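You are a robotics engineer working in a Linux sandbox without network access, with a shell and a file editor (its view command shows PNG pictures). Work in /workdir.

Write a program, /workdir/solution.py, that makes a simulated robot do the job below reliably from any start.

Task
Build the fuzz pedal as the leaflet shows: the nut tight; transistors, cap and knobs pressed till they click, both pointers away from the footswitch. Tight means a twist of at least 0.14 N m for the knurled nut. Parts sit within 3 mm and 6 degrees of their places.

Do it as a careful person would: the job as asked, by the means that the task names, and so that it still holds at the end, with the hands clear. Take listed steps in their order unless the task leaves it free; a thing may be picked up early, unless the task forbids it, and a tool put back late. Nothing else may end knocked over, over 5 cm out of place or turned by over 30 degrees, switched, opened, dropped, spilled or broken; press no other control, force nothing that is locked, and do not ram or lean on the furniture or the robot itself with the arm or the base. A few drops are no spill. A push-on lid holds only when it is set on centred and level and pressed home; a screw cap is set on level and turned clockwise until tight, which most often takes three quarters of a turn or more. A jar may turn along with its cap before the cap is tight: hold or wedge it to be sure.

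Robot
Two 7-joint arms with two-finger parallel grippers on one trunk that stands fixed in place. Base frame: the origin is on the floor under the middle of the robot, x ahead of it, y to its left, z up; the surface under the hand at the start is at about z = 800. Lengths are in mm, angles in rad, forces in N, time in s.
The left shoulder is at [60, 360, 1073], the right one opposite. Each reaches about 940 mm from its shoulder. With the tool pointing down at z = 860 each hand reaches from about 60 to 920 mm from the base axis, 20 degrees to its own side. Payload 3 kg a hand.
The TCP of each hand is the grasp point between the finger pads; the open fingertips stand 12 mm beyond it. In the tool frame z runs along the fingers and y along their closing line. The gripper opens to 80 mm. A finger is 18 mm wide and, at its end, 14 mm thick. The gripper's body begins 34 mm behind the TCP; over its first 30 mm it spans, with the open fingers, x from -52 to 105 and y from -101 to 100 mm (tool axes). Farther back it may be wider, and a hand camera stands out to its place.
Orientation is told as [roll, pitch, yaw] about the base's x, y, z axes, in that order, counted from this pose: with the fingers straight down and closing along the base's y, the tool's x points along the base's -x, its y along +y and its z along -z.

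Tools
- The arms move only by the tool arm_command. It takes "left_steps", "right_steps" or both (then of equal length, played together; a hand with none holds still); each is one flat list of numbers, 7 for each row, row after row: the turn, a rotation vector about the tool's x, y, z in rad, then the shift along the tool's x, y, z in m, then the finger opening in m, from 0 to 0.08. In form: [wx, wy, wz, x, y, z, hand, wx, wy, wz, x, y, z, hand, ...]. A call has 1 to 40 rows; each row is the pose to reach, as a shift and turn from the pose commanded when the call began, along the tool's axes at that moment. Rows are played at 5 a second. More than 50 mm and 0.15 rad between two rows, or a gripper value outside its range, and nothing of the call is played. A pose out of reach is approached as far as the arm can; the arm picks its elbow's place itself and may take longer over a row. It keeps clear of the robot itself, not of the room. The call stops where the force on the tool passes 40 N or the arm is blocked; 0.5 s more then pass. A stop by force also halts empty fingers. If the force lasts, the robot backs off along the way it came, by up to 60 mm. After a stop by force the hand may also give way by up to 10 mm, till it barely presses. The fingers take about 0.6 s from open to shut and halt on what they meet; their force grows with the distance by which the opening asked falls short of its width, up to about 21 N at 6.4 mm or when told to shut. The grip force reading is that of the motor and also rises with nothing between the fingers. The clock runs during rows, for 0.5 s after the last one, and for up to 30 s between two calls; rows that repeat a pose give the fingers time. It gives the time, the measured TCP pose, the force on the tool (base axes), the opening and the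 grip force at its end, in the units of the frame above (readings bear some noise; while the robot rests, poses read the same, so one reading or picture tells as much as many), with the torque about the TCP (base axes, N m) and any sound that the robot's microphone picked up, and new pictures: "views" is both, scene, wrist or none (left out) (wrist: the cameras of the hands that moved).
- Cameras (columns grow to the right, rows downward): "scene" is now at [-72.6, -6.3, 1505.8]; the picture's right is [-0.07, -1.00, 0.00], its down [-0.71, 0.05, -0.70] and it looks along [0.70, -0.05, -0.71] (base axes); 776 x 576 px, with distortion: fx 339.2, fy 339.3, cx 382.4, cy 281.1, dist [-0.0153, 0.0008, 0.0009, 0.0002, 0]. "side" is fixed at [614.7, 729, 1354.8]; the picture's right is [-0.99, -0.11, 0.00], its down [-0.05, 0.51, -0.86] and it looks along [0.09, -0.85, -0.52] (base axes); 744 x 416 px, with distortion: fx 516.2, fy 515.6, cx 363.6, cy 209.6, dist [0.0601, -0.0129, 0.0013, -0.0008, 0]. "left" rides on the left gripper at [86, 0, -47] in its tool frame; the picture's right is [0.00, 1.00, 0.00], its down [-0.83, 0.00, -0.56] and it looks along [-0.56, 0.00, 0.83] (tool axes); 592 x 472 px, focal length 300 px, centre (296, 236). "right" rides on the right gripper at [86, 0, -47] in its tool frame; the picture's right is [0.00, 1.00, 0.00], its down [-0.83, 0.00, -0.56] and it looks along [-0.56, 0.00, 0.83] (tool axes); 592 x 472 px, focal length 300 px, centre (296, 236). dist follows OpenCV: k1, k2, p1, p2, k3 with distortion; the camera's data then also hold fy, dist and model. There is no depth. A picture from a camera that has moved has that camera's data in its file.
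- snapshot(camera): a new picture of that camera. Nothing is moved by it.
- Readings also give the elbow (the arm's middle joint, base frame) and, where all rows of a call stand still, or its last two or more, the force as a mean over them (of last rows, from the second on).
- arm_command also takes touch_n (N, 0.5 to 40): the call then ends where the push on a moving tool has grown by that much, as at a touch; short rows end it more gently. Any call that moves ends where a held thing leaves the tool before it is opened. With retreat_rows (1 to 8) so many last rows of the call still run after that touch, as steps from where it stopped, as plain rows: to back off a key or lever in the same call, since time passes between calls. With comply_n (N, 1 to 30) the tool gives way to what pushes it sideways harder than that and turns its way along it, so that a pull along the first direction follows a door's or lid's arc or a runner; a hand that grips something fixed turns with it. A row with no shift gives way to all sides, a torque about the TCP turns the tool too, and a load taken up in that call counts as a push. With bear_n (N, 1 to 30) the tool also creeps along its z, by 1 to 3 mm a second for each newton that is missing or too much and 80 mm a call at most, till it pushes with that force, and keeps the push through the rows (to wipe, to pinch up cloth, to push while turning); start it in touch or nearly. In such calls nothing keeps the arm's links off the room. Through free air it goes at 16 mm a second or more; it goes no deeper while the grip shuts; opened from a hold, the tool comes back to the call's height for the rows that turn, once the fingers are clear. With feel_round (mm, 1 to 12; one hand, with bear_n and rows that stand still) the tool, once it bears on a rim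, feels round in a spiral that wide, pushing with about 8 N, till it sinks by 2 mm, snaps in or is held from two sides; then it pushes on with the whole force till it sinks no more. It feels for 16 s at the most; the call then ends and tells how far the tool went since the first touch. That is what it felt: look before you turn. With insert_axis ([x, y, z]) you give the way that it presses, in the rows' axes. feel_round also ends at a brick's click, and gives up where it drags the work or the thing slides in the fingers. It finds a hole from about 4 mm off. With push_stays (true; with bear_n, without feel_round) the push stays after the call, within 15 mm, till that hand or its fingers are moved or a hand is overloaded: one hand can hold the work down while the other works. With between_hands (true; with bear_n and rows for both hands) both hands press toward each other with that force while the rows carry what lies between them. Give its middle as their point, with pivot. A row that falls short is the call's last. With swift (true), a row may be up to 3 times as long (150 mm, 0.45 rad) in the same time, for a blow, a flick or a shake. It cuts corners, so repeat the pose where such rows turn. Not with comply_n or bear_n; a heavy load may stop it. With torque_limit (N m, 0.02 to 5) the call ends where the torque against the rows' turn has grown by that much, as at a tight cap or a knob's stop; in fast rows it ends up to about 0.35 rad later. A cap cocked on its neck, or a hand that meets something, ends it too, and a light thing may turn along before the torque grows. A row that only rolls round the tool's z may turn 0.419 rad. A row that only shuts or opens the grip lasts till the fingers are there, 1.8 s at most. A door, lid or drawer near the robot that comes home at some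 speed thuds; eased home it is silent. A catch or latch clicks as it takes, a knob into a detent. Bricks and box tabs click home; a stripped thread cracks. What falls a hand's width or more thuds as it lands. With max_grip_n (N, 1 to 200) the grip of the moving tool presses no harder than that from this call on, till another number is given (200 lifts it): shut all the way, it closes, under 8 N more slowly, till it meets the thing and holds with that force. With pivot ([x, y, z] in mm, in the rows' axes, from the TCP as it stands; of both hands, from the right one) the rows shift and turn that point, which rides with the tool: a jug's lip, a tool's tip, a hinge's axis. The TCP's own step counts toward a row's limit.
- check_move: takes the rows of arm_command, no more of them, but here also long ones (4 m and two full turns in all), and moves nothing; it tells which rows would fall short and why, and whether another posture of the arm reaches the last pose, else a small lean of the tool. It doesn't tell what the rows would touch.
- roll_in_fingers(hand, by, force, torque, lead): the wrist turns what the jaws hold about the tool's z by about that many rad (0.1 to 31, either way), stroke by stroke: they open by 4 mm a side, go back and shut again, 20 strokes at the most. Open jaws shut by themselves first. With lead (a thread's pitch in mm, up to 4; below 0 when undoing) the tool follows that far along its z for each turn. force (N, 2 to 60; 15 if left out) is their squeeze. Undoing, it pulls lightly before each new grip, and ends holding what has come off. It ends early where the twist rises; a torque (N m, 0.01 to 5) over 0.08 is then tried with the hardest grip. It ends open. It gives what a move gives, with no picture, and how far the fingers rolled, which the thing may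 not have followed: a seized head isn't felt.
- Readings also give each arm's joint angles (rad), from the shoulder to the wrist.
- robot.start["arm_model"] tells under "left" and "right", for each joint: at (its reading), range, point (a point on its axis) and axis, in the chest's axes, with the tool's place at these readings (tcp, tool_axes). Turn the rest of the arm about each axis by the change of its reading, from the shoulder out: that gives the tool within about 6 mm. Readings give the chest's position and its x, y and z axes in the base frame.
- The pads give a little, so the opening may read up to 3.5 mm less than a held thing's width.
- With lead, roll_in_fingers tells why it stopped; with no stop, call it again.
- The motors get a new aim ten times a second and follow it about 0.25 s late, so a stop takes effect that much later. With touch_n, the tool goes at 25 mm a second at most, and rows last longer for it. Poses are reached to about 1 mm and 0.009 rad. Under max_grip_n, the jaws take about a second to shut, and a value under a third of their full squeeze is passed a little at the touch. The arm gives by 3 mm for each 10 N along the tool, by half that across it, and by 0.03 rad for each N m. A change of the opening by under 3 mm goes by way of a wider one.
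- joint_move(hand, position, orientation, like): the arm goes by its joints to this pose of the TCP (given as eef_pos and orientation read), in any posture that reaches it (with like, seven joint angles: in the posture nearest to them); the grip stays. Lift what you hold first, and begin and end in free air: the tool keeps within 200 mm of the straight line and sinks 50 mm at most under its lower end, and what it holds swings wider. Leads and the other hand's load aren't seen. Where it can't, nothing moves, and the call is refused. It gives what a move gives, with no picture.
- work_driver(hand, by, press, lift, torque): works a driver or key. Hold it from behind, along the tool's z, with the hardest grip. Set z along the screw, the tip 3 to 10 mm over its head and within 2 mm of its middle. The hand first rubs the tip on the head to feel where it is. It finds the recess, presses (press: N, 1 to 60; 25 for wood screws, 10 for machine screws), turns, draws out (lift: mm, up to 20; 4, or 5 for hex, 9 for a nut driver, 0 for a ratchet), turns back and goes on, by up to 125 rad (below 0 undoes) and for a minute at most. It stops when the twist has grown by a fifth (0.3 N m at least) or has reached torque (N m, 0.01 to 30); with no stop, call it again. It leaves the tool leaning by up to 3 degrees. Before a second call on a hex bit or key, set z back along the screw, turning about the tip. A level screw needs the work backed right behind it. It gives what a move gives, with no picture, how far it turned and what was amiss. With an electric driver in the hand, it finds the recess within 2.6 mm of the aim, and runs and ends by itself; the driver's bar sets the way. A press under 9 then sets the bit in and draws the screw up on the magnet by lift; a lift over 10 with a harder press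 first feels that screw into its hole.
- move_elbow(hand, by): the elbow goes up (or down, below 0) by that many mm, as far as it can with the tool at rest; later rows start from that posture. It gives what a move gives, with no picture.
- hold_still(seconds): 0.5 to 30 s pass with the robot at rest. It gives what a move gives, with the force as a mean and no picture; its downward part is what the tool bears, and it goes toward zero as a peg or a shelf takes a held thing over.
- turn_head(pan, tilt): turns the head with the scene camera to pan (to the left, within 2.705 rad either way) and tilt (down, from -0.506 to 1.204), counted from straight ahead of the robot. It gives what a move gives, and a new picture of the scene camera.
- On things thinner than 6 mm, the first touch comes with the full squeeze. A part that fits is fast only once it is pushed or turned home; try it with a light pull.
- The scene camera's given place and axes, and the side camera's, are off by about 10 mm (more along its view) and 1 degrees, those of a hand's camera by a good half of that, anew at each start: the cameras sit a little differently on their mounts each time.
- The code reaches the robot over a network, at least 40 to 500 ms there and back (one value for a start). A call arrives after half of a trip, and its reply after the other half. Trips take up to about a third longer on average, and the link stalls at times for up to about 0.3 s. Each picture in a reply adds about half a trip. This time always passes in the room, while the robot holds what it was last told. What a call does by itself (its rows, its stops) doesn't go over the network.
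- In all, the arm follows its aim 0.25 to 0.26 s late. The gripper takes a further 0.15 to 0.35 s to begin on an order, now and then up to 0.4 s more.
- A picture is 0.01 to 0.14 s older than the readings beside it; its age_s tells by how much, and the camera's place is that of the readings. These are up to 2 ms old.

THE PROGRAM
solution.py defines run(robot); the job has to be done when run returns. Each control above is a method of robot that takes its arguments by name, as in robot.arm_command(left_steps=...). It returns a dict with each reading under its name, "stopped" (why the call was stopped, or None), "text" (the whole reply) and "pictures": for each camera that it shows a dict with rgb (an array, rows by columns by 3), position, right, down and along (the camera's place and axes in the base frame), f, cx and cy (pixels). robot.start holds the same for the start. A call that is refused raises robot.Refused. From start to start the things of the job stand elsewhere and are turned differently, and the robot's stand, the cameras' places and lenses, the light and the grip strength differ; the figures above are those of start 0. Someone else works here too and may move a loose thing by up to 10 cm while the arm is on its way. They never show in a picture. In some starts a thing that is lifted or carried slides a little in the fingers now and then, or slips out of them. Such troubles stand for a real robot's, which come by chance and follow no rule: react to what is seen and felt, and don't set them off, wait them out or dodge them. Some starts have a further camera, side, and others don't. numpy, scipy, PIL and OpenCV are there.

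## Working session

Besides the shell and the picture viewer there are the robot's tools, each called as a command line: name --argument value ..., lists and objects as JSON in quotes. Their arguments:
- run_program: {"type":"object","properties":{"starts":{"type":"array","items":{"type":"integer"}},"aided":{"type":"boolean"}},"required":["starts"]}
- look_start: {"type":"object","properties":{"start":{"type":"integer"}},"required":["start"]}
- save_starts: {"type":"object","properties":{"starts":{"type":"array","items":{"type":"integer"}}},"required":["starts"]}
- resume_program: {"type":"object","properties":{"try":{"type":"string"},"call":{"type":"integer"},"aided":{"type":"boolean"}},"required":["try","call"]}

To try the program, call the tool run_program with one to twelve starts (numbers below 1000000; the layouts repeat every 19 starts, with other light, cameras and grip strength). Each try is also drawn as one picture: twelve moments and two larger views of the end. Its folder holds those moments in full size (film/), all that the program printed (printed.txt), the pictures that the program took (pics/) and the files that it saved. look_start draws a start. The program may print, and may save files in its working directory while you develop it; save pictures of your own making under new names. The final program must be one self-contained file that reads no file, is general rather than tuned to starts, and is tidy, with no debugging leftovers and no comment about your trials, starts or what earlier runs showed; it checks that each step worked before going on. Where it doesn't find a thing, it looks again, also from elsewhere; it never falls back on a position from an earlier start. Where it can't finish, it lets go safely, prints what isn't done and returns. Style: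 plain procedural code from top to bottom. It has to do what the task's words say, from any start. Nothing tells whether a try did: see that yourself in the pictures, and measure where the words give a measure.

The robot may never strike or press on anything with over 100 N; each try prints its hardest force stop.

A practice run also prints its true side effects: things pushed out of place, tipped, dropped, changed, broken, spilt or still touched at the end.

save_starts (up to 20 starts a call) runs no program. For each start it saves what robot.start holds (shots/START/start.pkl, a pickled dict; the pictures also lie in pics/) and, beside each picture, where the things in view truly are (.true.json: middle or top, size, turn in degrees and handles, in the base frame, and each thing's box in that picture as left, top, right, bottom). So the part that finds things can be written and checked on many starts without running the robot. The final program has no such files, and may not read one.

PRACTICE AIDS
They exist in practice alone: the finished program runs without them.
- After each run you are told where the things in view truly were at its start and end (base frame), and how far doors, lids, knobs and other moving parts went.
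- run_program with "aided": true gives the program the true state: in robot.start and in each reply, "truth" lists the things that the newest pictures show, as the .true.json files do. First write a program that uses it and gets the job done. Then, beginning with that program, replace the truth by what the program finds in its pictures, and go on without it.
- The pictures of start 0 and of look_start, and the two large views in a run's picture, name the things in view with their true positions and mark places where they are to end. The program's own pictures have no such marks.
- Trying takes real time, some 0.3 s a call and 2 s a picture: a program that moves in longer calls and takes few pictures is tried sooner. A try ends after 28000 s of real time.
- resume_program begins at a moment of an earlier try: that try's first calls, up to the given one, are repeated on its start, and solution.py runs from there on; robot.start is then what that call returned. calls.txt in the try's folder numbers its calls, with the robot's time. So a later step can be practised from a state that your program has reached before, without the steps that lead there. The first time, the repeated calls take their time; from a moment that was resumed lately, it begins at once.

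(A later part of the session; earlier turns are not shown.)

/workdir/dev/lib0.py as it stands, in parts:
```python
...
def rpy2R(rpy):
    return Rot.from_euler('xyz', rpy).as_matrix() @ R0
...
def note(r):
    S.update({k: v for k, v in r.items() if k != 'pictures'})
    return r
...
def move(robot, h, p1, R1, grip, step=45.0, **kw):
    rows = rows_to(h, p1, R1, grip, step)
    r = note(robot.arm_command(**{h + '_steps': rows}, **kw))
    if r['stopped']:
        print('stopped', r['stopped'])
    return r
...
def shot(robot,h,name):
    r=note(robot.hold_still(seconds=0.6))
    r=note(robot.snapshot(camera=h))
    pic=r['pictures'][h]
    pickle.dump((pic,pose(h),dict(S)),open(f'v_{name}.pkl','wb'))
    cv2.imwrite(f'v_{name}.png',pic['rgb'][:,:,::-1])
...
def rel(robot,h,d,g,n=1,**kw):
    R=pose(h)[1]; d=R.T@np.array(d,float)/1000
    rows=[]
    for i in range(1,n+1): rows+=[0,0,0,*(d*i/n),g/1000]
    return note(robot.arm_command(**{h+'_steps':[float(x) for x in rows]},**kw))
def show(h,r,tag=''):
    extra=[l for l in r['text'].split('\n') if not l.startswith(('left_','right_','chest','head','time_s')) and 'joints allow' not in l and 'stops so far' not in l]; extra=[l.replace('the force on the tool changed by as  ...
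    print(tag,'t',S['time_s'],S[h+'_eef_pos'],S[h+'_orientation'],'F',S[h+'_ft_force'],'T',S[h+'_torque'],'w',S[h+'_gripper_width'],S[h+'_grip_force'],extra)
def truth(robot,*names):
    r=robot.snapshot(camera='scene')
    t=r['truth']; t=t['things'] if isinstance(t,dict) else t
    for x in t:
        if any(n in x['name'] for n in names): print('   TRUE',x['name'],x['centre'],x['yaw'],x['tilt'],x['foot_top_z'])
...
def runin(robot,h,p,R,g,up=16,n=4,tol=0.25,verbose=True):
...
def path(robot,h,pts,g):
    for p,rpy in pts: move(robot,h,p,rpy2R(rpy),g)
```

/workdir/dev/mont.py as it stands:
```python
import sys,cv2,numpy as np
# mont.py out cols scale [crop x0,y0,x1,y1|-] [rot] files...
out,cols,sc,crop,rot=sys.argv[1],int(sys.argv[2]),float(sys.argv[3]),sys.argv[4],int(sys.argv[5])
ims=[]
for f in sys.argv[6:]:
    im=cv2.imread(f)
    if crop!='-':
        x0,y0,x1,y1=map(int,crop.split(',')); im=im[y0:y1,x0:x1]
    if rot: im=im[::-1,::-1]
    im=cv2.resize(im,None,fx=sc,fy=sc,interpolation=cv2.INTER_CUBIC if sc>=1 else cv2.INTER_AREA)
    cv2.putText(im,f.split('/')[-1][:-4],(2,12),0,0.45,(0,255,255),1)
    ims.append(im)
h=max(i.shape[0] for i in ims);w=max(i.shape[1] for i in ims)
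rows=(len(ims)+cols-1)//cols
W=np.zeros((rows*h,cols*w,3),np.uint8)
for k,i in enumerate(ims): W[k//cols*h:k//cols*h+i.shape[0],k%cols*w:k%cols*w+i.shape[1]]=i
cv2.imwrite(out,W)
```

resume_program --try "011_start0" --call 141 --aided true

```text
start 0: the program ran to its end; ended at 234 s after 79 calls; force stops 0; side effects: none; picture: runs/013_start0/film.png
truly, at the start (base frame, mm): fuzz circuit board middle [659.0, -100.0, 840.0], turned -90.0 degrees; nine volt battery middle [777.0, -156.0, 816.0], turned -79.0 degrees; pedal cover middle [615.0, 105.0, 829.0], turned -90.0 degrees; germanium transistor middle [556.0, -246.0, 820.0], turned 81.0 degrees; germanium transistor middle [509.0, 32.0, 808.0], turned 86.0 degrees; knurled nut middle [730.0, 124.0, 805.0], turned 60.0 degrees; footswitch cap middle [491.0, 107.0, 806.0], turned 45.0 degrees; pointer knob middle [729.0, 248.0, 808.0], turned -48.0 degrees; pointer knob middle [753.0, 76.0, 808.0], turned -98.0 degrees; jack plug middle [768.0, -260.0, 807.0], turned -90.0 degrees; jack plug middle [768.0, -300.0, 807.0], turned -90.0 degrees; fuzz pedal leaflet middle [615.0, -485.0, 933.0], turned -90.0 degrees; jack plug middle [776.0, -133.0, 807.0], turned -74.0 degrees; jack plug middle [765.0, -95.0, 807.0], turned -74.0 degrees; cell tester middle [800.0, -420.0, 814.0], turned -90.0 degrees; pedal base middle [615.0, 0.0, 846.0], turned -90.0 degrees
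truly, at the end (base frame, mm): fuzz circuit board middle [648.0, 0.0, 846.0], turned -90.0 degrees; nine volt battery middle [588.0, 1.0, 828.0], turned -90.0 degrees; pedal cover middle [616.0, 0.0, 837.0], turned -90.0 degrees; germanium transistor middle [599.0, -162.0, 818.0], turned 129.0 degrees; germanium transistor middle [633.0, 14.0, 838.0], turned 85.0 degrees; knurled nut middle [730.0, 124.0, 805.0], turned 60.0 degrees; footswitch cap middle [491.0, 107.0, 806.0], turned 45.0 degrees; pointer knob middle [729.0, 248.0, 808.0], turned -48.0 degrees; pointer knob middle [753.0, 76.0, 808.0], turned -98.0 degrees; pedal base middle [615.0, 0.0, 846.0], turned -90.0 degrees; pedal work board middle [615.0, 0.0, 810.0], turned -90.0 degrees; cable tester test button middle [812.0, 20.0, 842.0], slid to -0.0 (shut 0.0, open 3.0); jack plug middle [765.0, -95.0, 807.0], turned -74.0 degrees; cable tester in socket middle [822.0, -30.0, 841.0], turned to 0.0 degrees (shut 0.0, open 30.0); cable tester out socket middle [822.0, 70.0, 841.0], turned to 0.0 degrees (shut 0.0, open 30.0); cable tester middle [830.0, 20.0, 820.0], turned -90.0 degrees
truly, parts that move: cable tester test button slides from 0 (shut) to 3 (open) mm: -0 at the start, -0 to -0 on the way, -0 at the end; cable tester in socket turns from 0 (shut) to 30 (open) degrees: 0 at the start, 0 to 0 on the way, 0 at the end; cable tester out socket turns from 0 (shut) to 30 (open) degrees: 0 at the start, 0 to 0 on the way, 0 at the end
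 t 181.9 [578.1, -95.1, 829.8] [-0.002, -0.002, 3.142] F [0.4, 0.1, 0.4] T [0.01, -0.03, 0.01] w 48.3 21.2 []
   TRUE nine volt battery [578.0, -95.0, 910.0] -90.0 0 [901.0, 918.0]
  runin 0 [-0.1 -1.3 -0.6] [-2.  0. -2.]
  runin 1 [-0.7 -0.8  0.3] [-2.  0. -2.]
set t 192.8 [588.0, 0.2, 838.0] [-0.007, 0.0, 3.141] F [0.5, -0.2, -0.2] T [-0.01, -0.02, 0.02] w 48.3 21.2 ['stopped in row 6 (right hand): TOUCH']
   TRUE nine volt battery [588.0, 0.0, 829.0] -90.0 0 [820.0, 837.0]
bear t 194.8 [588.1, 0.6, 837.8] [-0.005, 0.0, 3.142] F [-2.7, -1.4, 9.7] T [-0.15, 0.08, 0.0] w 48.3 20.9 []
   TRUE nine volt battery [588.0, 1.0, 828.0] -90.0 0 [820.0, 837.0]
  runin 0 [0.2 0.  0. ] [-2.  4. -2.]
at t 205.5 [615.4, 104.9, 841.1] [-0.007, 0.005, -3.134] F [-0.1, 0.3, 0.8] T [-0.02, 0.01, 0.0] w 80.1 0.1 []
grip t 207.4 [615.3, 105.0, 841.3] [-0.007, 0.005, -3.133] F [-0.4, 0.1, 0.0] T [0.04, -0.05, -0.01] w 58.2 21.1 []
   TRUE pedal cover [615.0, 106.0, 910.0] -90.0 0 [893.0, 927.0]
  runin 0 [-1.3 -0.7  0.6] [-4. -3.  2.]
  runin 1 [-0.3  0.2  0. ] [-4. -3.  2.]
down t 218.5 [615.3, 0.1, 907.6] [-0.007, -0.002, -3.14] F [-0.4, 0.9, -1.1] T [-0.01, 0.0, 0.01] w 58.2 21.1 []
down t 219.5 [615.2, -0.2, 899.1] [-0.007, -0.002, -3.14] F [0.1, 0.0, -1.2] T [0.0, 0.02, 0.01] w 58.2 20.9 []
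down t 220.5 [615.1, -0.1, 891.6] [-0.007, -0.002, -3.14] F [-0.7, -0.2, -1.5] T [0.0, 0.01, 0.01] w 58.2 20.9 []
down t 221.5 [615.0, -0.7, 883.0] [-0.007, -0.002, -3.14] F [-0.5, 1.0, -1.1] T [-0.02, 0.0, 0.0] w 58.2 20.7 []
down t 222.5 [615.0, -0.5, 875.5] [-0.007, -0.002, -3.14] F [-0.5, 0.6, -1.8] T [-0.01, 0.0, 0.01] w 58.2 21.3 []
down t 223.5 [615.1, -0.5, 866.8] [-0.007, -0.002, -3.14] F [-0.1, -0.5, -2.0] T [0.02, -0.02, -0.03] w 58.2 21.2 []
down t 224.5 [615.1, -0.6, 859.0] [-0.007, -0.002, -3.14] F [-0.2, -0.1, -1.4] T [-0.03, 0.0, 0.04] w 58.2 20.8 []
down t 225.5 [615.3, -0.7, 851.3] [-0.007, -0.002, -3.14] F [0.2, 0.1, -1.3] T [0.01, 0.01, -0.02] w 58.2 21.0 []
down t 226.6 [615.6, -0.6, 849.4] [-0.007, 0.0, -3.14] F [-0.3, -0.4, -0.6] T [-0.03, -0.07, 0.01] w 58.2 20.5 ['stopped in row 2 (right hand): TOUCH']
   TRUE pedal cover [616.0, -1.0, 837.0] -90.0 0 [820.0, 854.0]
   TRUE pedal base [615.0, 0.0, 846.0] -90.0 0 [812.0, 880.0]
bear t 230.0 [615.8, -0.3, 849.3] [-0.005, 0.0, -3.142] F [0.5, -1.6, 10.0] T [-0.17, 0.04, 0.03] w 58.2 20.9 []
   TRUE pedal cover [616.0, 0.0, 837.0] -90.0 0 [820.0, 854.0]
   TRUE pedal base [615.0, 0.0, 846.0] -90.0 0 [812.0, 880.0]
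```

```bash
cd /workdir; P=$(ls -d runs/* | tail -1); head -16 $P/printed.txt | cut -c1-200; tail -1 $P/calls.txt; python3 dev/mont.py dev/m.png 4 0.8 - 1 $P/v_{bpre,b2,b3,b4,c1,c2,c3,c4}.png
```

```text
  runin 0 [ 0.24  0.15 -0.62] [ 5.  1. -2.]
at t 161.6 [778.1, -161.9, 821.0] [0.004, -0.328, 1.759] F [0.8, -0.6, 0.0] T [0.0, 0.03, -0.01] w 40.2 0.1 []
grip t 163.0 [778.1, -162.0, 821.1] [0.004, -0.328, 1.759] F [-0.3, 0.1, -0.1] T [-0.03, -0.02, -0.03] w 26.1 21.3 []
   TRUE nine volt battery [777.0, -155.0, 906.0] -79.0 19 [890.0, 922.0]
   TRUE nine volt battery [579.0, -95.0, 834.0] -90.0 0 [825.0, 842.0]
set t 168.7 [578.3, -99.4, 827.2] [0.004, 0.004, 1.566] F [-0.2, 0.7, 0.4] T [-0.02, -0.03, 0.01] w 26.1 21.0 ['stopped in row 4 (right hand): TOUCH']
{'name': 'nine volt battery', 'centre': [578.0, -95.0, 820.0], 'size': [49.0, 26.0, 17.0], 'yaw': -90.0, 'tilt': 0, 'foot_top_z': [812.0, 829.0]}
  runin 0 [ 0.1 -0.1  0.6] [2. 3. 0.]
at t 180.2 [578.2, -95.0, 829.8] [-0.002, -0.002, 3.142] F [-0.1, 0.4, 0.0] T [0.0, -0.02, 0.0] w 65.9 0.1 []
grip t 181.9 [578.1, -95.1, 829.8] [-0.002, -0.002, 3.142] F [0.4, 0.1, 0.4] T [0.01, -0.03, 0.01] w 48.3 21.2 []
   TRUE nine volt battery [578.0, -95.0, 910.0] -90.0 0 [901.0, 918.0]
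  runin 0 [-0.1 -1.3 -0.6] [-2.  0. -2.]
  runin 1 [-0.7 -0.8  0.3] [-2.  0. -2.]
set t 192.8 [588.0, 0.2, 838.0] [-0.007, 0.0, 3.141] F [0.5, -0.2, -0.2] T [-0.01, -0.02, 0.02] w 48.3 21.2 ['stopped in row 6 (right hand): TOUCH']
   TRUE nine volt battery [588.0, 0.0, 829.0] -90.0 0 [820.0, 837.0]
bear t 194.8 [588.1, 0.6, 837.8] [-0.005, 0.0, 3.142] F [-2.7, -1.4, 9.7] T [-0.15, 0.08, 0.0] w 48.3 20.9 []
220 233.9 s snapshot
```

View /workdir/dev/m.png

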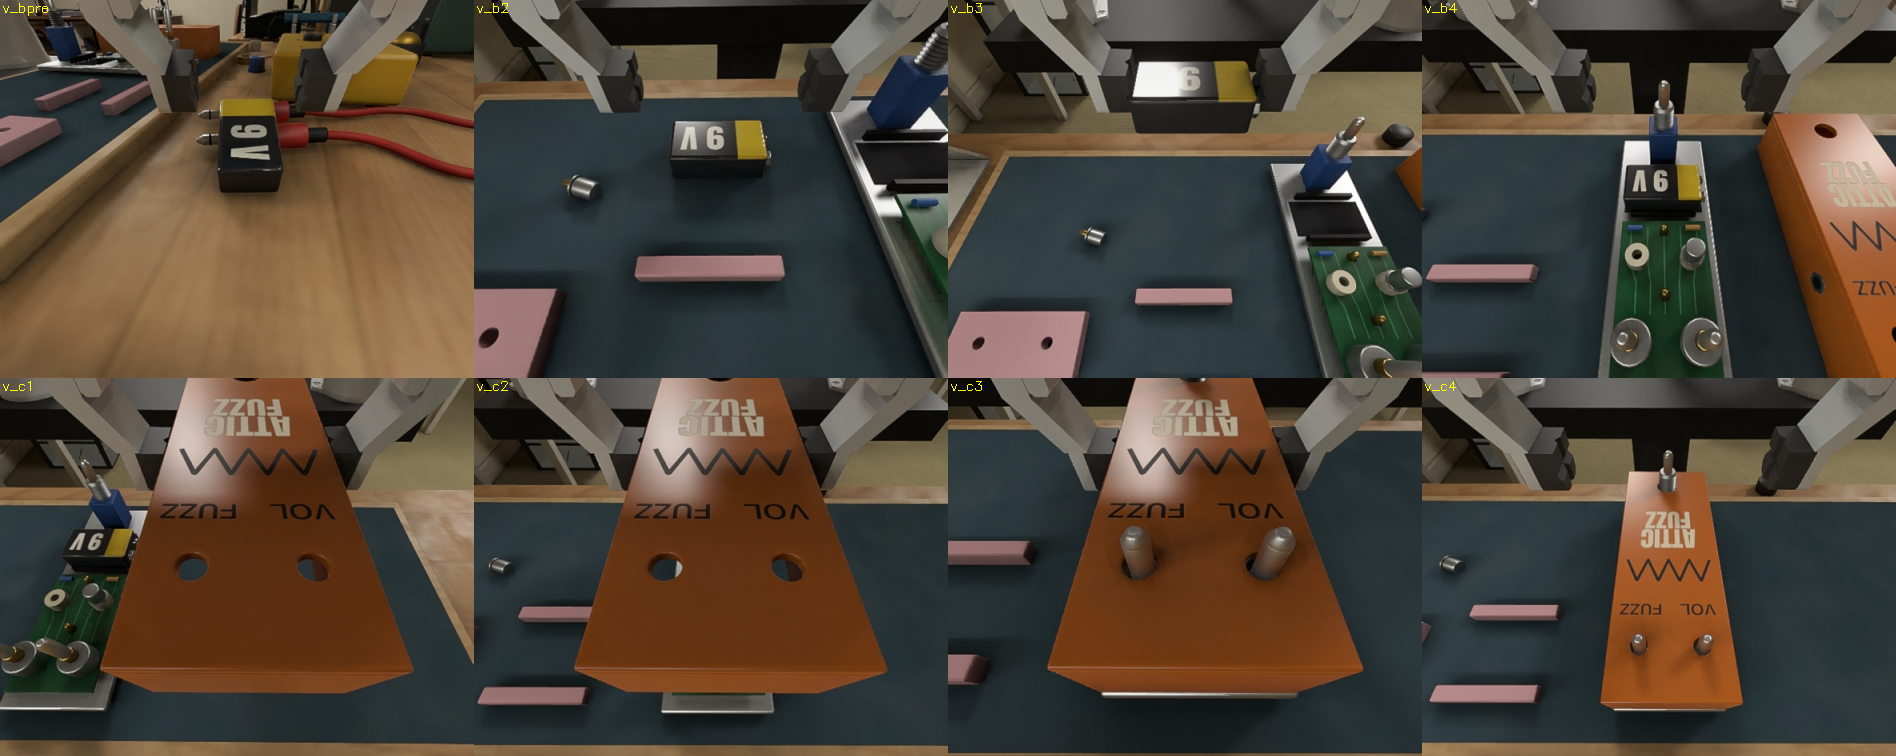

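```bash
cd /workdir
cat dev/lib0.py - > solution.py <<'E'

def run(robot):
    note(robot.start)
    h='right'
    rel(robot,h,[0,0,80],80,n=2); path(robot,h,[([600,-200,1100],[0,0,1.6]),([500,-250,1100],[0,0,0])],80)
    h='left'; R=rpy2R([0,0,0])
    move(robot,h,[730,124,930],R,32)
    runin(robot,h,[730,124,835],R,32,n=2); shot(robot,h,'n0')
    r=rel(robot,h,[0,0,-21],32,n=3,touch_n=4); show(h,r,'at')
    r=rel(robot,h,[0,0,0],0); show(h,r,'grip')
    r=rel(robot,h,[0,0,100],0,n=3); truth(robot,'nut'); shot(robot,h,'n1')
    move(robot,h,[555,0,915],R,0)
    runin(robot,h,[555,0,898],R,0,n=3); shot(robot,h,'n2');truth(robot,'nut')
    for k in range(9):
        r=rel(robot,h,[0,0,-6],0,n=2,touch_n=3); show(h,r,'down')
        if r['stopped']: break
    shot(robot,h,'n3');truth(robot,'nut')
    r=rel(robot,h,[0,0,0],0,n=6,bear_n=4); show(h,r,'bear')
    for k in range(6):
        r=note(robot.roll_in_fingers(hand=h,by=6.3,lead=1.0,torque=0.2)); show(h,r,'roll'); truth(robot,'nut','base')
        if 'twist' in r['text'] or 'torque' in r['text'].replace('_torque',''): break
    shot(robot,h,'n4')
E
```

```text
(no output)
```

resume_program --try "013_start0" --call 220 --aided true

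```text
start 0: the program ran to its end; ended at 437 s after 47 calls; force stops 0; side effects: none; picture: runs/014_start0/film.png
truly, at the start (base frame, mm): fuzz circuit board middle [659.0, -100.0, 840.0], turned -90.0 degrees; nine volt battery middle [777.0, -156.0, 816.0], turned -79.0 degrees; pedal cover middle [615.0, 105.0, 829.0], turned -90.0 degrees; germanium transistor middle [556.0, -246.0, 820.0], turned 81.0 degrees; germanium transistor middle [509.0, 32.0, 808.0], turned 86.0 degrees; knurled nut middle [730.0, 124.0, 805.0], turned 60.0 degrees; footswitch cap middle [491.0, 107.0, 806.0], turned 45.0 degrees; pointer knob middle [729.0, 248.0, 808.0], turned -48.0 degrees; pointer knob middle [753.0, 76.0, 808.0], turned -98.0 degrees; jack plug middle [768.0, -260.0, 807.0], turned -90.0 degrees; jack plug middle [768.0, -300.0, 807.0], turned -90.0 degrees; fuzz pedal leaflet middle [615.0, -485.0, 933.0], turned -90.0 degrees; jack plug middle [776.0, -133.0, 807.0], turned -74.0 degrees; jack plug middle [765.0, -95.0, 807.0], turned -74.0 degrees; cell tester middle [800.0, -420.0, 814.0], turned -90.0 degrees; pedal base middle [615.0, 0.0, 846.0], turned -90.0 degrees
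truly, at the end (base frame, mm): fuzz circuit board middle [643.0, -1.0, 846.0], turned -94.0 degrees; nine volt battery middle [583.0, 3.0, 828.0], turned -93.0 degrees; pedal cover middle [610.0, 1.0, 837.0], turned -94.0 degrees; germanium transistor middle [599.0, -162.0, 817.0], turned 129.0 degrees; germanium transistor middle [628.0, 14.0, 838.0], turned 81.0 degrees; knurled nut middle [550.0, 4.0, 859.0], turned 65.0 degrees; footswitch cap middle [491.0, 107.0, 806.0], turned 45.0 degrees; pointer knob middle [729.0, 248.0, 808.0], turned -48.0 degrees; pointer knob middle [753.0, 76.0, 808.0], turned -98.0 degrees; pedal base middle [610.0, 1.0, 846.0], turned -93.0 degrees; pedal work board middle [615.0, 0.0, 810.0], turned -90.0 degrees; jack plug middle [765.0, -95.0, 807.0], turned -74.0 degrees; cable tester test button middle [812.0, 20.0, 842.0], slid to -0.0 (shut 0.0, open 3.0); cable tester in socket middle [822.0, -30.0, 841.0], turned to 0.0 degrees (shut 0.0, open 30.0); jack plug middle [776.0, -133.0, 807.0], turned -74.0 degrees; cable tester out socket middle [822.0, 70.0, 841.0], turned to 0.0 degrees (shut 0.0, open 30.0)
truly, parts that move: cable tester test button slides from 0 (shut) to 3 (open) mm: -0 at the start, -0 to -0 on the way, -0 at the end; cable tester in socket turns from 0 (shut) to 30 (open) degrees: 0 at the start, 0 to 0 on the way, 0 at the end; cable tester out socket turns from 0 (shut) to 30 (open) degrees: 0 at the start, 0 to 0 on the way, 0 at the end
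, 905.0] 60.0 0 [900.0, 910.0]
  runin 0 [-0.2 -0.6  0.1] [-3.  5. -2.]
  runin 1 [-0.4 -0.7 -0.9] [ 5. -5. -2.]
  runin 2 [0.2 0.2 0.3] [-4.  5.  7.]
   TRUE knurled nut [555.0, 0.0, 889.0] 60.0 1 [884.0, 894.0]
down t 264.6 [555.2, 0.0, 891.7] [-0.004, -0.003, -0.002] F [0.1, 0.1, -0.2] T [0.0, 0.02, 0.0] w 21.0 21.0 []
down t 265.6 [555.1, -0.2, 885.4] [-0.004, -0.003, -0.002] F [0.9, 0.6, -0.3] T [0.02, 0.0, 0.02] w 21.0 21.3 []
down t 266.6 [555.1, -0.3, 879.5] [-0.004, -0.003, -0.002] F [-0.3, 0.5, 0.1] T [-0.02, -0.01, 0.02] w 21.0 21.1 []
down t 267.9 [555.5, -0.3, 873.9] [-0.002, -0.003, -0.002] F [0.3, 0.7, -0.9] T [0.01, -0.02, -0.01] w 21.0 21.1 ['stopped in row 2 (left hand): TOUCH']
   TRUE knurled nut [555.0, 0.0, 865.0] 60.0 0 [860.0, 870.0]
bear t 271.3 [555.5, -0.4, 873.9] [-0.002, -0.003, -0.002] F [-1.6, 2.9, 3.0] T [0.04, 0.03, 0.0] w 21.0 21.0 []
roll t 290.9 [555.0, -0.1, 871.9] [0.002, 0.01, 3.112] F [-0.1, 0.3, 0.8] T [-0.01, 0.01, 0.01] w 33.7 0.1 ['fingers rolled: 6.301', 'strokes: 3']
   TRUE knurled nut [555.0, 0.0, 864.0] 71.0 0 [859.0, 869.0]
   TRUE pedal base [615.0, 0.0, 846.0] -90.0 0 [812.0, 880.0]
roll t 320.0 [554.3, 0.1, 871.5] [0.004, 0.007, 3.089] F [1.0, 0.0, -0.7] T [0.0, 0.03, 0.02] w 32.7 0.1 ['fingers rolled: 6.301', 'strokes: 3']
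   TRUE knurled nut [554.0, 0.0, 863.0] 69.0 0 [858.0, 868.0]
   TRUE pedal base [614.0, 0.0, 846.0] -90.0 0 [812.0, 880.0]
roll t 348.9 [553.4, 0.6, 870.9] [0.01, 0.002, 3.07] F [0.4, -0.1, 0.1] T [-0.02, -0.02, -0.01] w 32.7 0.1 ['fingers rolled: 6.301', 'strokes: 3']
   TRUE knurled nut [553.0, 1.0, 862.0] 68.0 0 [857.0, 867.0]
   TRUE pedal base [613.0, 0.0, 846.0] -90.0 0 [812.0, 880.0]
roll t 377.4 [552.3, 0.8, 870.3] [0.011, 0.005, 3.046] F [0.6, 0.6, -0.7] T [0.01, -0.05, -0.01] w 32.7 0.1 ['fingers rolled: 6.301', 'strokes: 3']
   TRUE knurled nut [553.0, 1.0, 861.0] 67.0 0 [856.0, 866.0]
   TRUE pedal base [613.0, 0.0, 846.0] -91.0 0 [812.0, 880.0]
roll t 406.3 [550.9, 2.2, 869.3] [0.016, 0.01, 3.033] F [0.3, 0.5, 0.2] T [0.0, 0.03, 0.01] w 32.7 0.1 ['fingers rolled: 6.301', 'strokes: 3']
   TRUE knurled nut [552.0, 2.0, 860.0] 66.0 0 [855.0, 865.0]
   TRUE pedal base [612.0, 0.0, 846.0] -92.0 0 [812.0, 880.0]
roll t 435.5 [548.7, 4.6, 869.5] [0.021, 0.01, 3.009] F [0.6, -0.1, 0.5] T [0.03, 0.01, 0.03] w 32.7 0.1 ['fingers rolled: 6.301', 'strokes: 3']
   TRUE knurled nut [550.0, 4.0, 859.0] 65.0 0 [854.0, 864.0]
   TRUE pedal base [610.0, 1.0, 846.0] -93.0 0 [812.0, 880.0]
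```

```bash
cd /workdir; P=$(ls -d runs/* | tail -1); head -12 $P/printed.txt | cut -c1-200; tail -1 $P/calls.txt; python3 dev/mont.py dev/m.png 5 1.5 170,220,422,472 1 $P/v_n?.png
```

```text
  runin 0 [ 0.1 -0.6  0.3] [-2. -2. -0.]
  runin 1 [ 0.2 -0.3  0.3] [-2. -2. -0.]
at t 250.4 [730.1, 123.8, 814.2] [0.0, 0.007, 0.0] F [-0.2, 0.0, -0.4] T [0.02, 0.02, -0.01] w 31.9 0.0 []
grip t 251.6 [730.1, 124.0, 814.0] [0.0, 0.007, 0.0] F [-0.4, 0.2, -1.0] T [0.02, -0.03, -0.05] w 21.0 21.2 []
   TRUE knurled nut [731.0, 124.0, 905.0] 60.0 0 [900.0, 910.0]
  runin 0 [-0.2 -0.6  0.1] [-3.  5. -2.]
  runin 1 [-0.4 -0.7 -0.9] [ 5. -5. -2.]
  runin 2 [0.2 0.2 0.3] [-4.  5.  7.]
   TRUE knurled nut [555.0, 0.0, 889.0] 60.0 1 [884.0, 894.0]
down t 264.6 [555.2, 0.0, 891.7] [-0.004, -0.003, -0.002] F [0.1, 0.1, -0.2] T [0.0, 0.02, 0.0] w 21.0 21.0 []
down t 265.6 [555.1, -0.2, 885.4] [-0.004, -0.003, -0.002] F [0.9, 0.6, -0.3] T [0.02, 0.0, 0.02] w 21.0 21.3 []
down t 266.6 [555.1, -0.3, 879.5] [-0.004, -0.003, -0.002] F [-0.3, 0.5, 0.1] T [-0.02, -0.01, 0.02] w 21.0 21.1 []
267 436.9 s snapshot
```

View /workdir/dev/m.png

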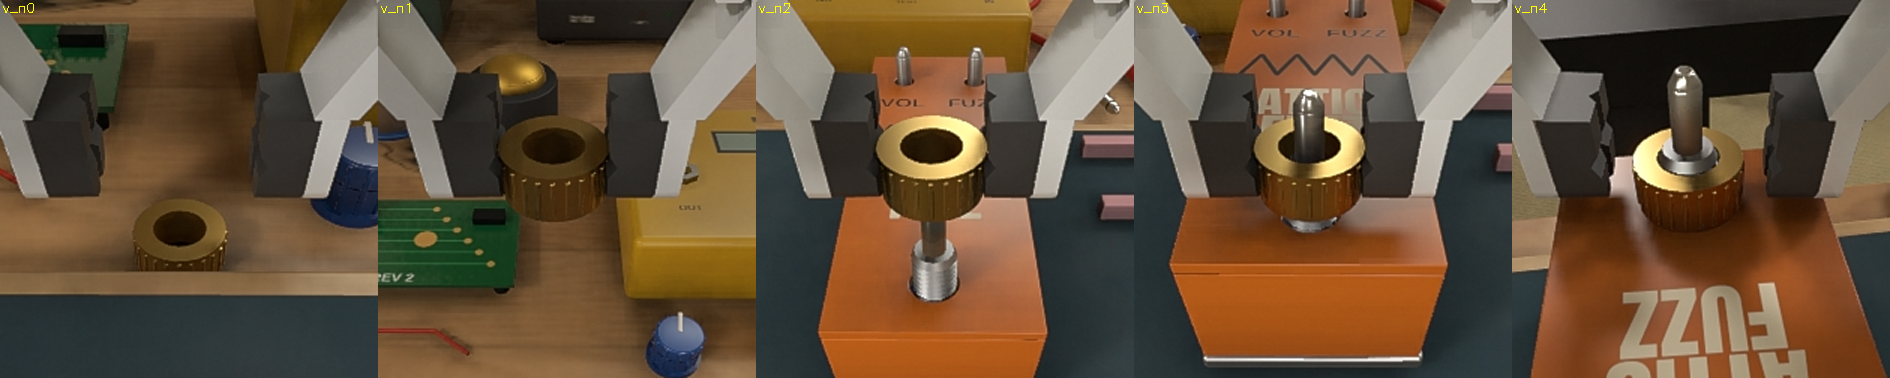

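```bash
cd /workdir; ls; ls dev runs; cat dev/lib0.py
```

```text
dev
pics
runs
shots
solution.py
start0
dev:
all.png
ba.py
lib0.py
list.py
m.png
m1.png
m2.png
meas.py
mont.py

runs:
002_start0
003_start0
004_start0
005_start0
006_start0
007_start0
008_start0
009_start0
010_start0
011_start0
012_start0
013_start0
014_start0
import numpy as np, cv2
from scipy.spatial.transform import Rotation as Rot

R0 = np.diag([-1.0, 1.0, -1.0])
S = {}

def rpy2R(rpy):
    return Rot.from_euler('xyz', rpy).as_matrix() @ R0
def R2rpy(R):
    return Rot.from_matrix(R @ R0).as_euler('xyz')
def note(r):
    S.update({k: v for k, v in r.items() if k != 'pictures'})
    return r
def pose(h):
    return np.array(S[h + '_eef_pos'], float), rpy2R(S[h + '_orientation'])
def rows_to(h, p1, R1, grip, step=45.0, turn=0.14):
    p0, Ra = pose(h)
    d = Ra.T @ (np.asarray(p1, float) - p0)
    w = Rot.from_matrix(Ra.T @ R1).as_rotvec()
    n = int(max(1, np.ceil(np.linalg.norm(d) / step), np.ceil(np.linalg.norm(w) / turn)))
    rows = []
    for i in range(1, n + 1):
        rows += [*(w * i / n), *(d * i / n / 1000), grip / 1000]
    return [float(x) for x in rows]
def move(robot, h, p1, R1, grip, step=45.0, **kw):
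    rows = rows_to(h, p1, R1, grip, step)
    r = note(robot.arm_command(**{h + '_steps': rows}, **kw))
    if r['stopped']:
        print('stopped', r['stopped'])
    return r
CAM = np.array([86.0, 0, -47])
def look_pose(target, dist, pitch, yaw=0.0):
    R = rpy2R([0, pitch, yaw])
    along = R @ np.array([-0.5624, 0, 0.8269])
    c = np.asarray(target, float) - dist * along
    return c - R @ CAM, R
import pickle
def shot(robot,h,name):
    r=note(robot.hold_still(seconds=0.6))
    r=note(robot.snapshot(camera=h))
    pic=r['pictures'][h]
    pickle.dump((pic,pose(h),dict(S)),open(f'v_{name}.pkl','wb'))
    cv2.imwrite(f'v_{name}.png',pic['rgb'][:,:,::-1])
def cam_pose(c,along,up=(0,0,1)):
    a=np.array(along,float);a/=np.linalg.norm(a)
    d=np.array(up,float); d-=a*(a@d); d/=np.linalg.norm(d)
    r=np.cross(d,a)
    Rc=np.array([[0,1,0],[-0.8269,0,-0.5624],[-0.5624,0,0.8269]]).T
    R=Rot.from_matrix(np.c_[r,d,a]@Rc.T).as_matrix()
    return np.array(c,float)-R@CAM,R
def err(h,p,R):
    q,Q=pose(h)
    return (q-p).round(2), (Rot.from_matrix(Q@R.T).as_rotvec()*1000).round(0)
def fine(robot,h,p,R,g,n=5,tol=0.2,verbose=False):
    p=np.array(p,float)
    for i in range(n):
        move(robot,h,p,R,g)
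        e,w=err(h,p,R)
        if verbose: print('  fine',i,e,w)
        if abs(e).max()<tol and abs(w).max()<3: break
def rel(robot,h,d,g,n=1,**kw):
    R=pose(h)[1]; d=R.T@np.array(d,float)/1000
    rows=[]
    for i in range(1,n+1): rows+=[0,0,0,*(d*i/n),g/1000]
    return note(robot.arm_command(**{h+'_steps':[float(x) for x in rows]},**kw))
def show(h,r,tag=''):
    extra=[l for l in r['text'].split('\n') if not l.startswith(('left_','right_','chest','head','time_s')) and 'joints allow' not in l and 'stops so far' not in l]; extra=[l.replace('the force on the tool changed by as much as was asked; the commanded pose now lies on the row\'s line, as far along as the tool got','TOUCH') for l in extra]
    print(tag,'t',S['time_s'],S[h+'_eef_pos'],S[h+'_orientation'],'F',S[h+'_ft_force'],'T',S[h+'_torque'],'w',S[h+'_gripper_width'],S[h+'_grip_force'],extra)
def truth(robot,*names):
    r=robot.snapshot(camera='scene')
    t=r['truth']; t=t['things'] if isinstance(t,dict) else t
    for x in t:
        if any(n in x['name'] for n in names): print('   TRUE',x['name'],x['centre'],x['yaw'],x['tilt'],x['foot_top_z'])
def yawto(robot,h,p,yaw,g):
    y0=S[h+'_orientation'][2]
    y0=S.get(h+'yaw',y0); p0=pose(h)[0]
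    for k in (0.5,1): move(robot,h,p0+(np.array(p)-p0)*k,rpy2R([0,0,y0+(yaw-y0)*k]),g)
    S[h+'yaw']=yaw
def runin(robot,h,p,R,g,up=16,n=4,tol=0.25,verbose=True):
    p=np.array(p,float)
    move(robot,h,p+[0,0,up],R,g)
    r=rel(robot,h,[0,0,-up],g,n=2)
    for i in range(n):
        q,Q=pose(h); e,w=err(h,p,R)
        if verbose: print('  runin',i,e,w)
        if abs(e[:2]).max()<tol and abs(w).max()<4: break
        wv=Rot.from_matrix(Q.T@R).as_rotvec()
        rows=[]
        for u in (up,up,up/2,0): rows+=[*wv,*(Q.T@(p-q+[0,0,u])/1000),g/1000]
        note(robot.arm_command(**{h+'_steps':[float(x) for x in rows]}))
def T(robot,name,near=None):
    t=robot.snapshot(camera='scene')['truth']; t=t['things'] if isinstance(t,dict) else t
    c=[x for x in t if name in x['name']]
    if near is not None: c.sort(key=lambda x:np.linalg.norm(np.array(x['centre'][:2])-near))
    return c[0]
def path(robot,h,pts,g):
    for p,rpy in pts: move(robot,h,p,rpy2R(rpy),g)
```

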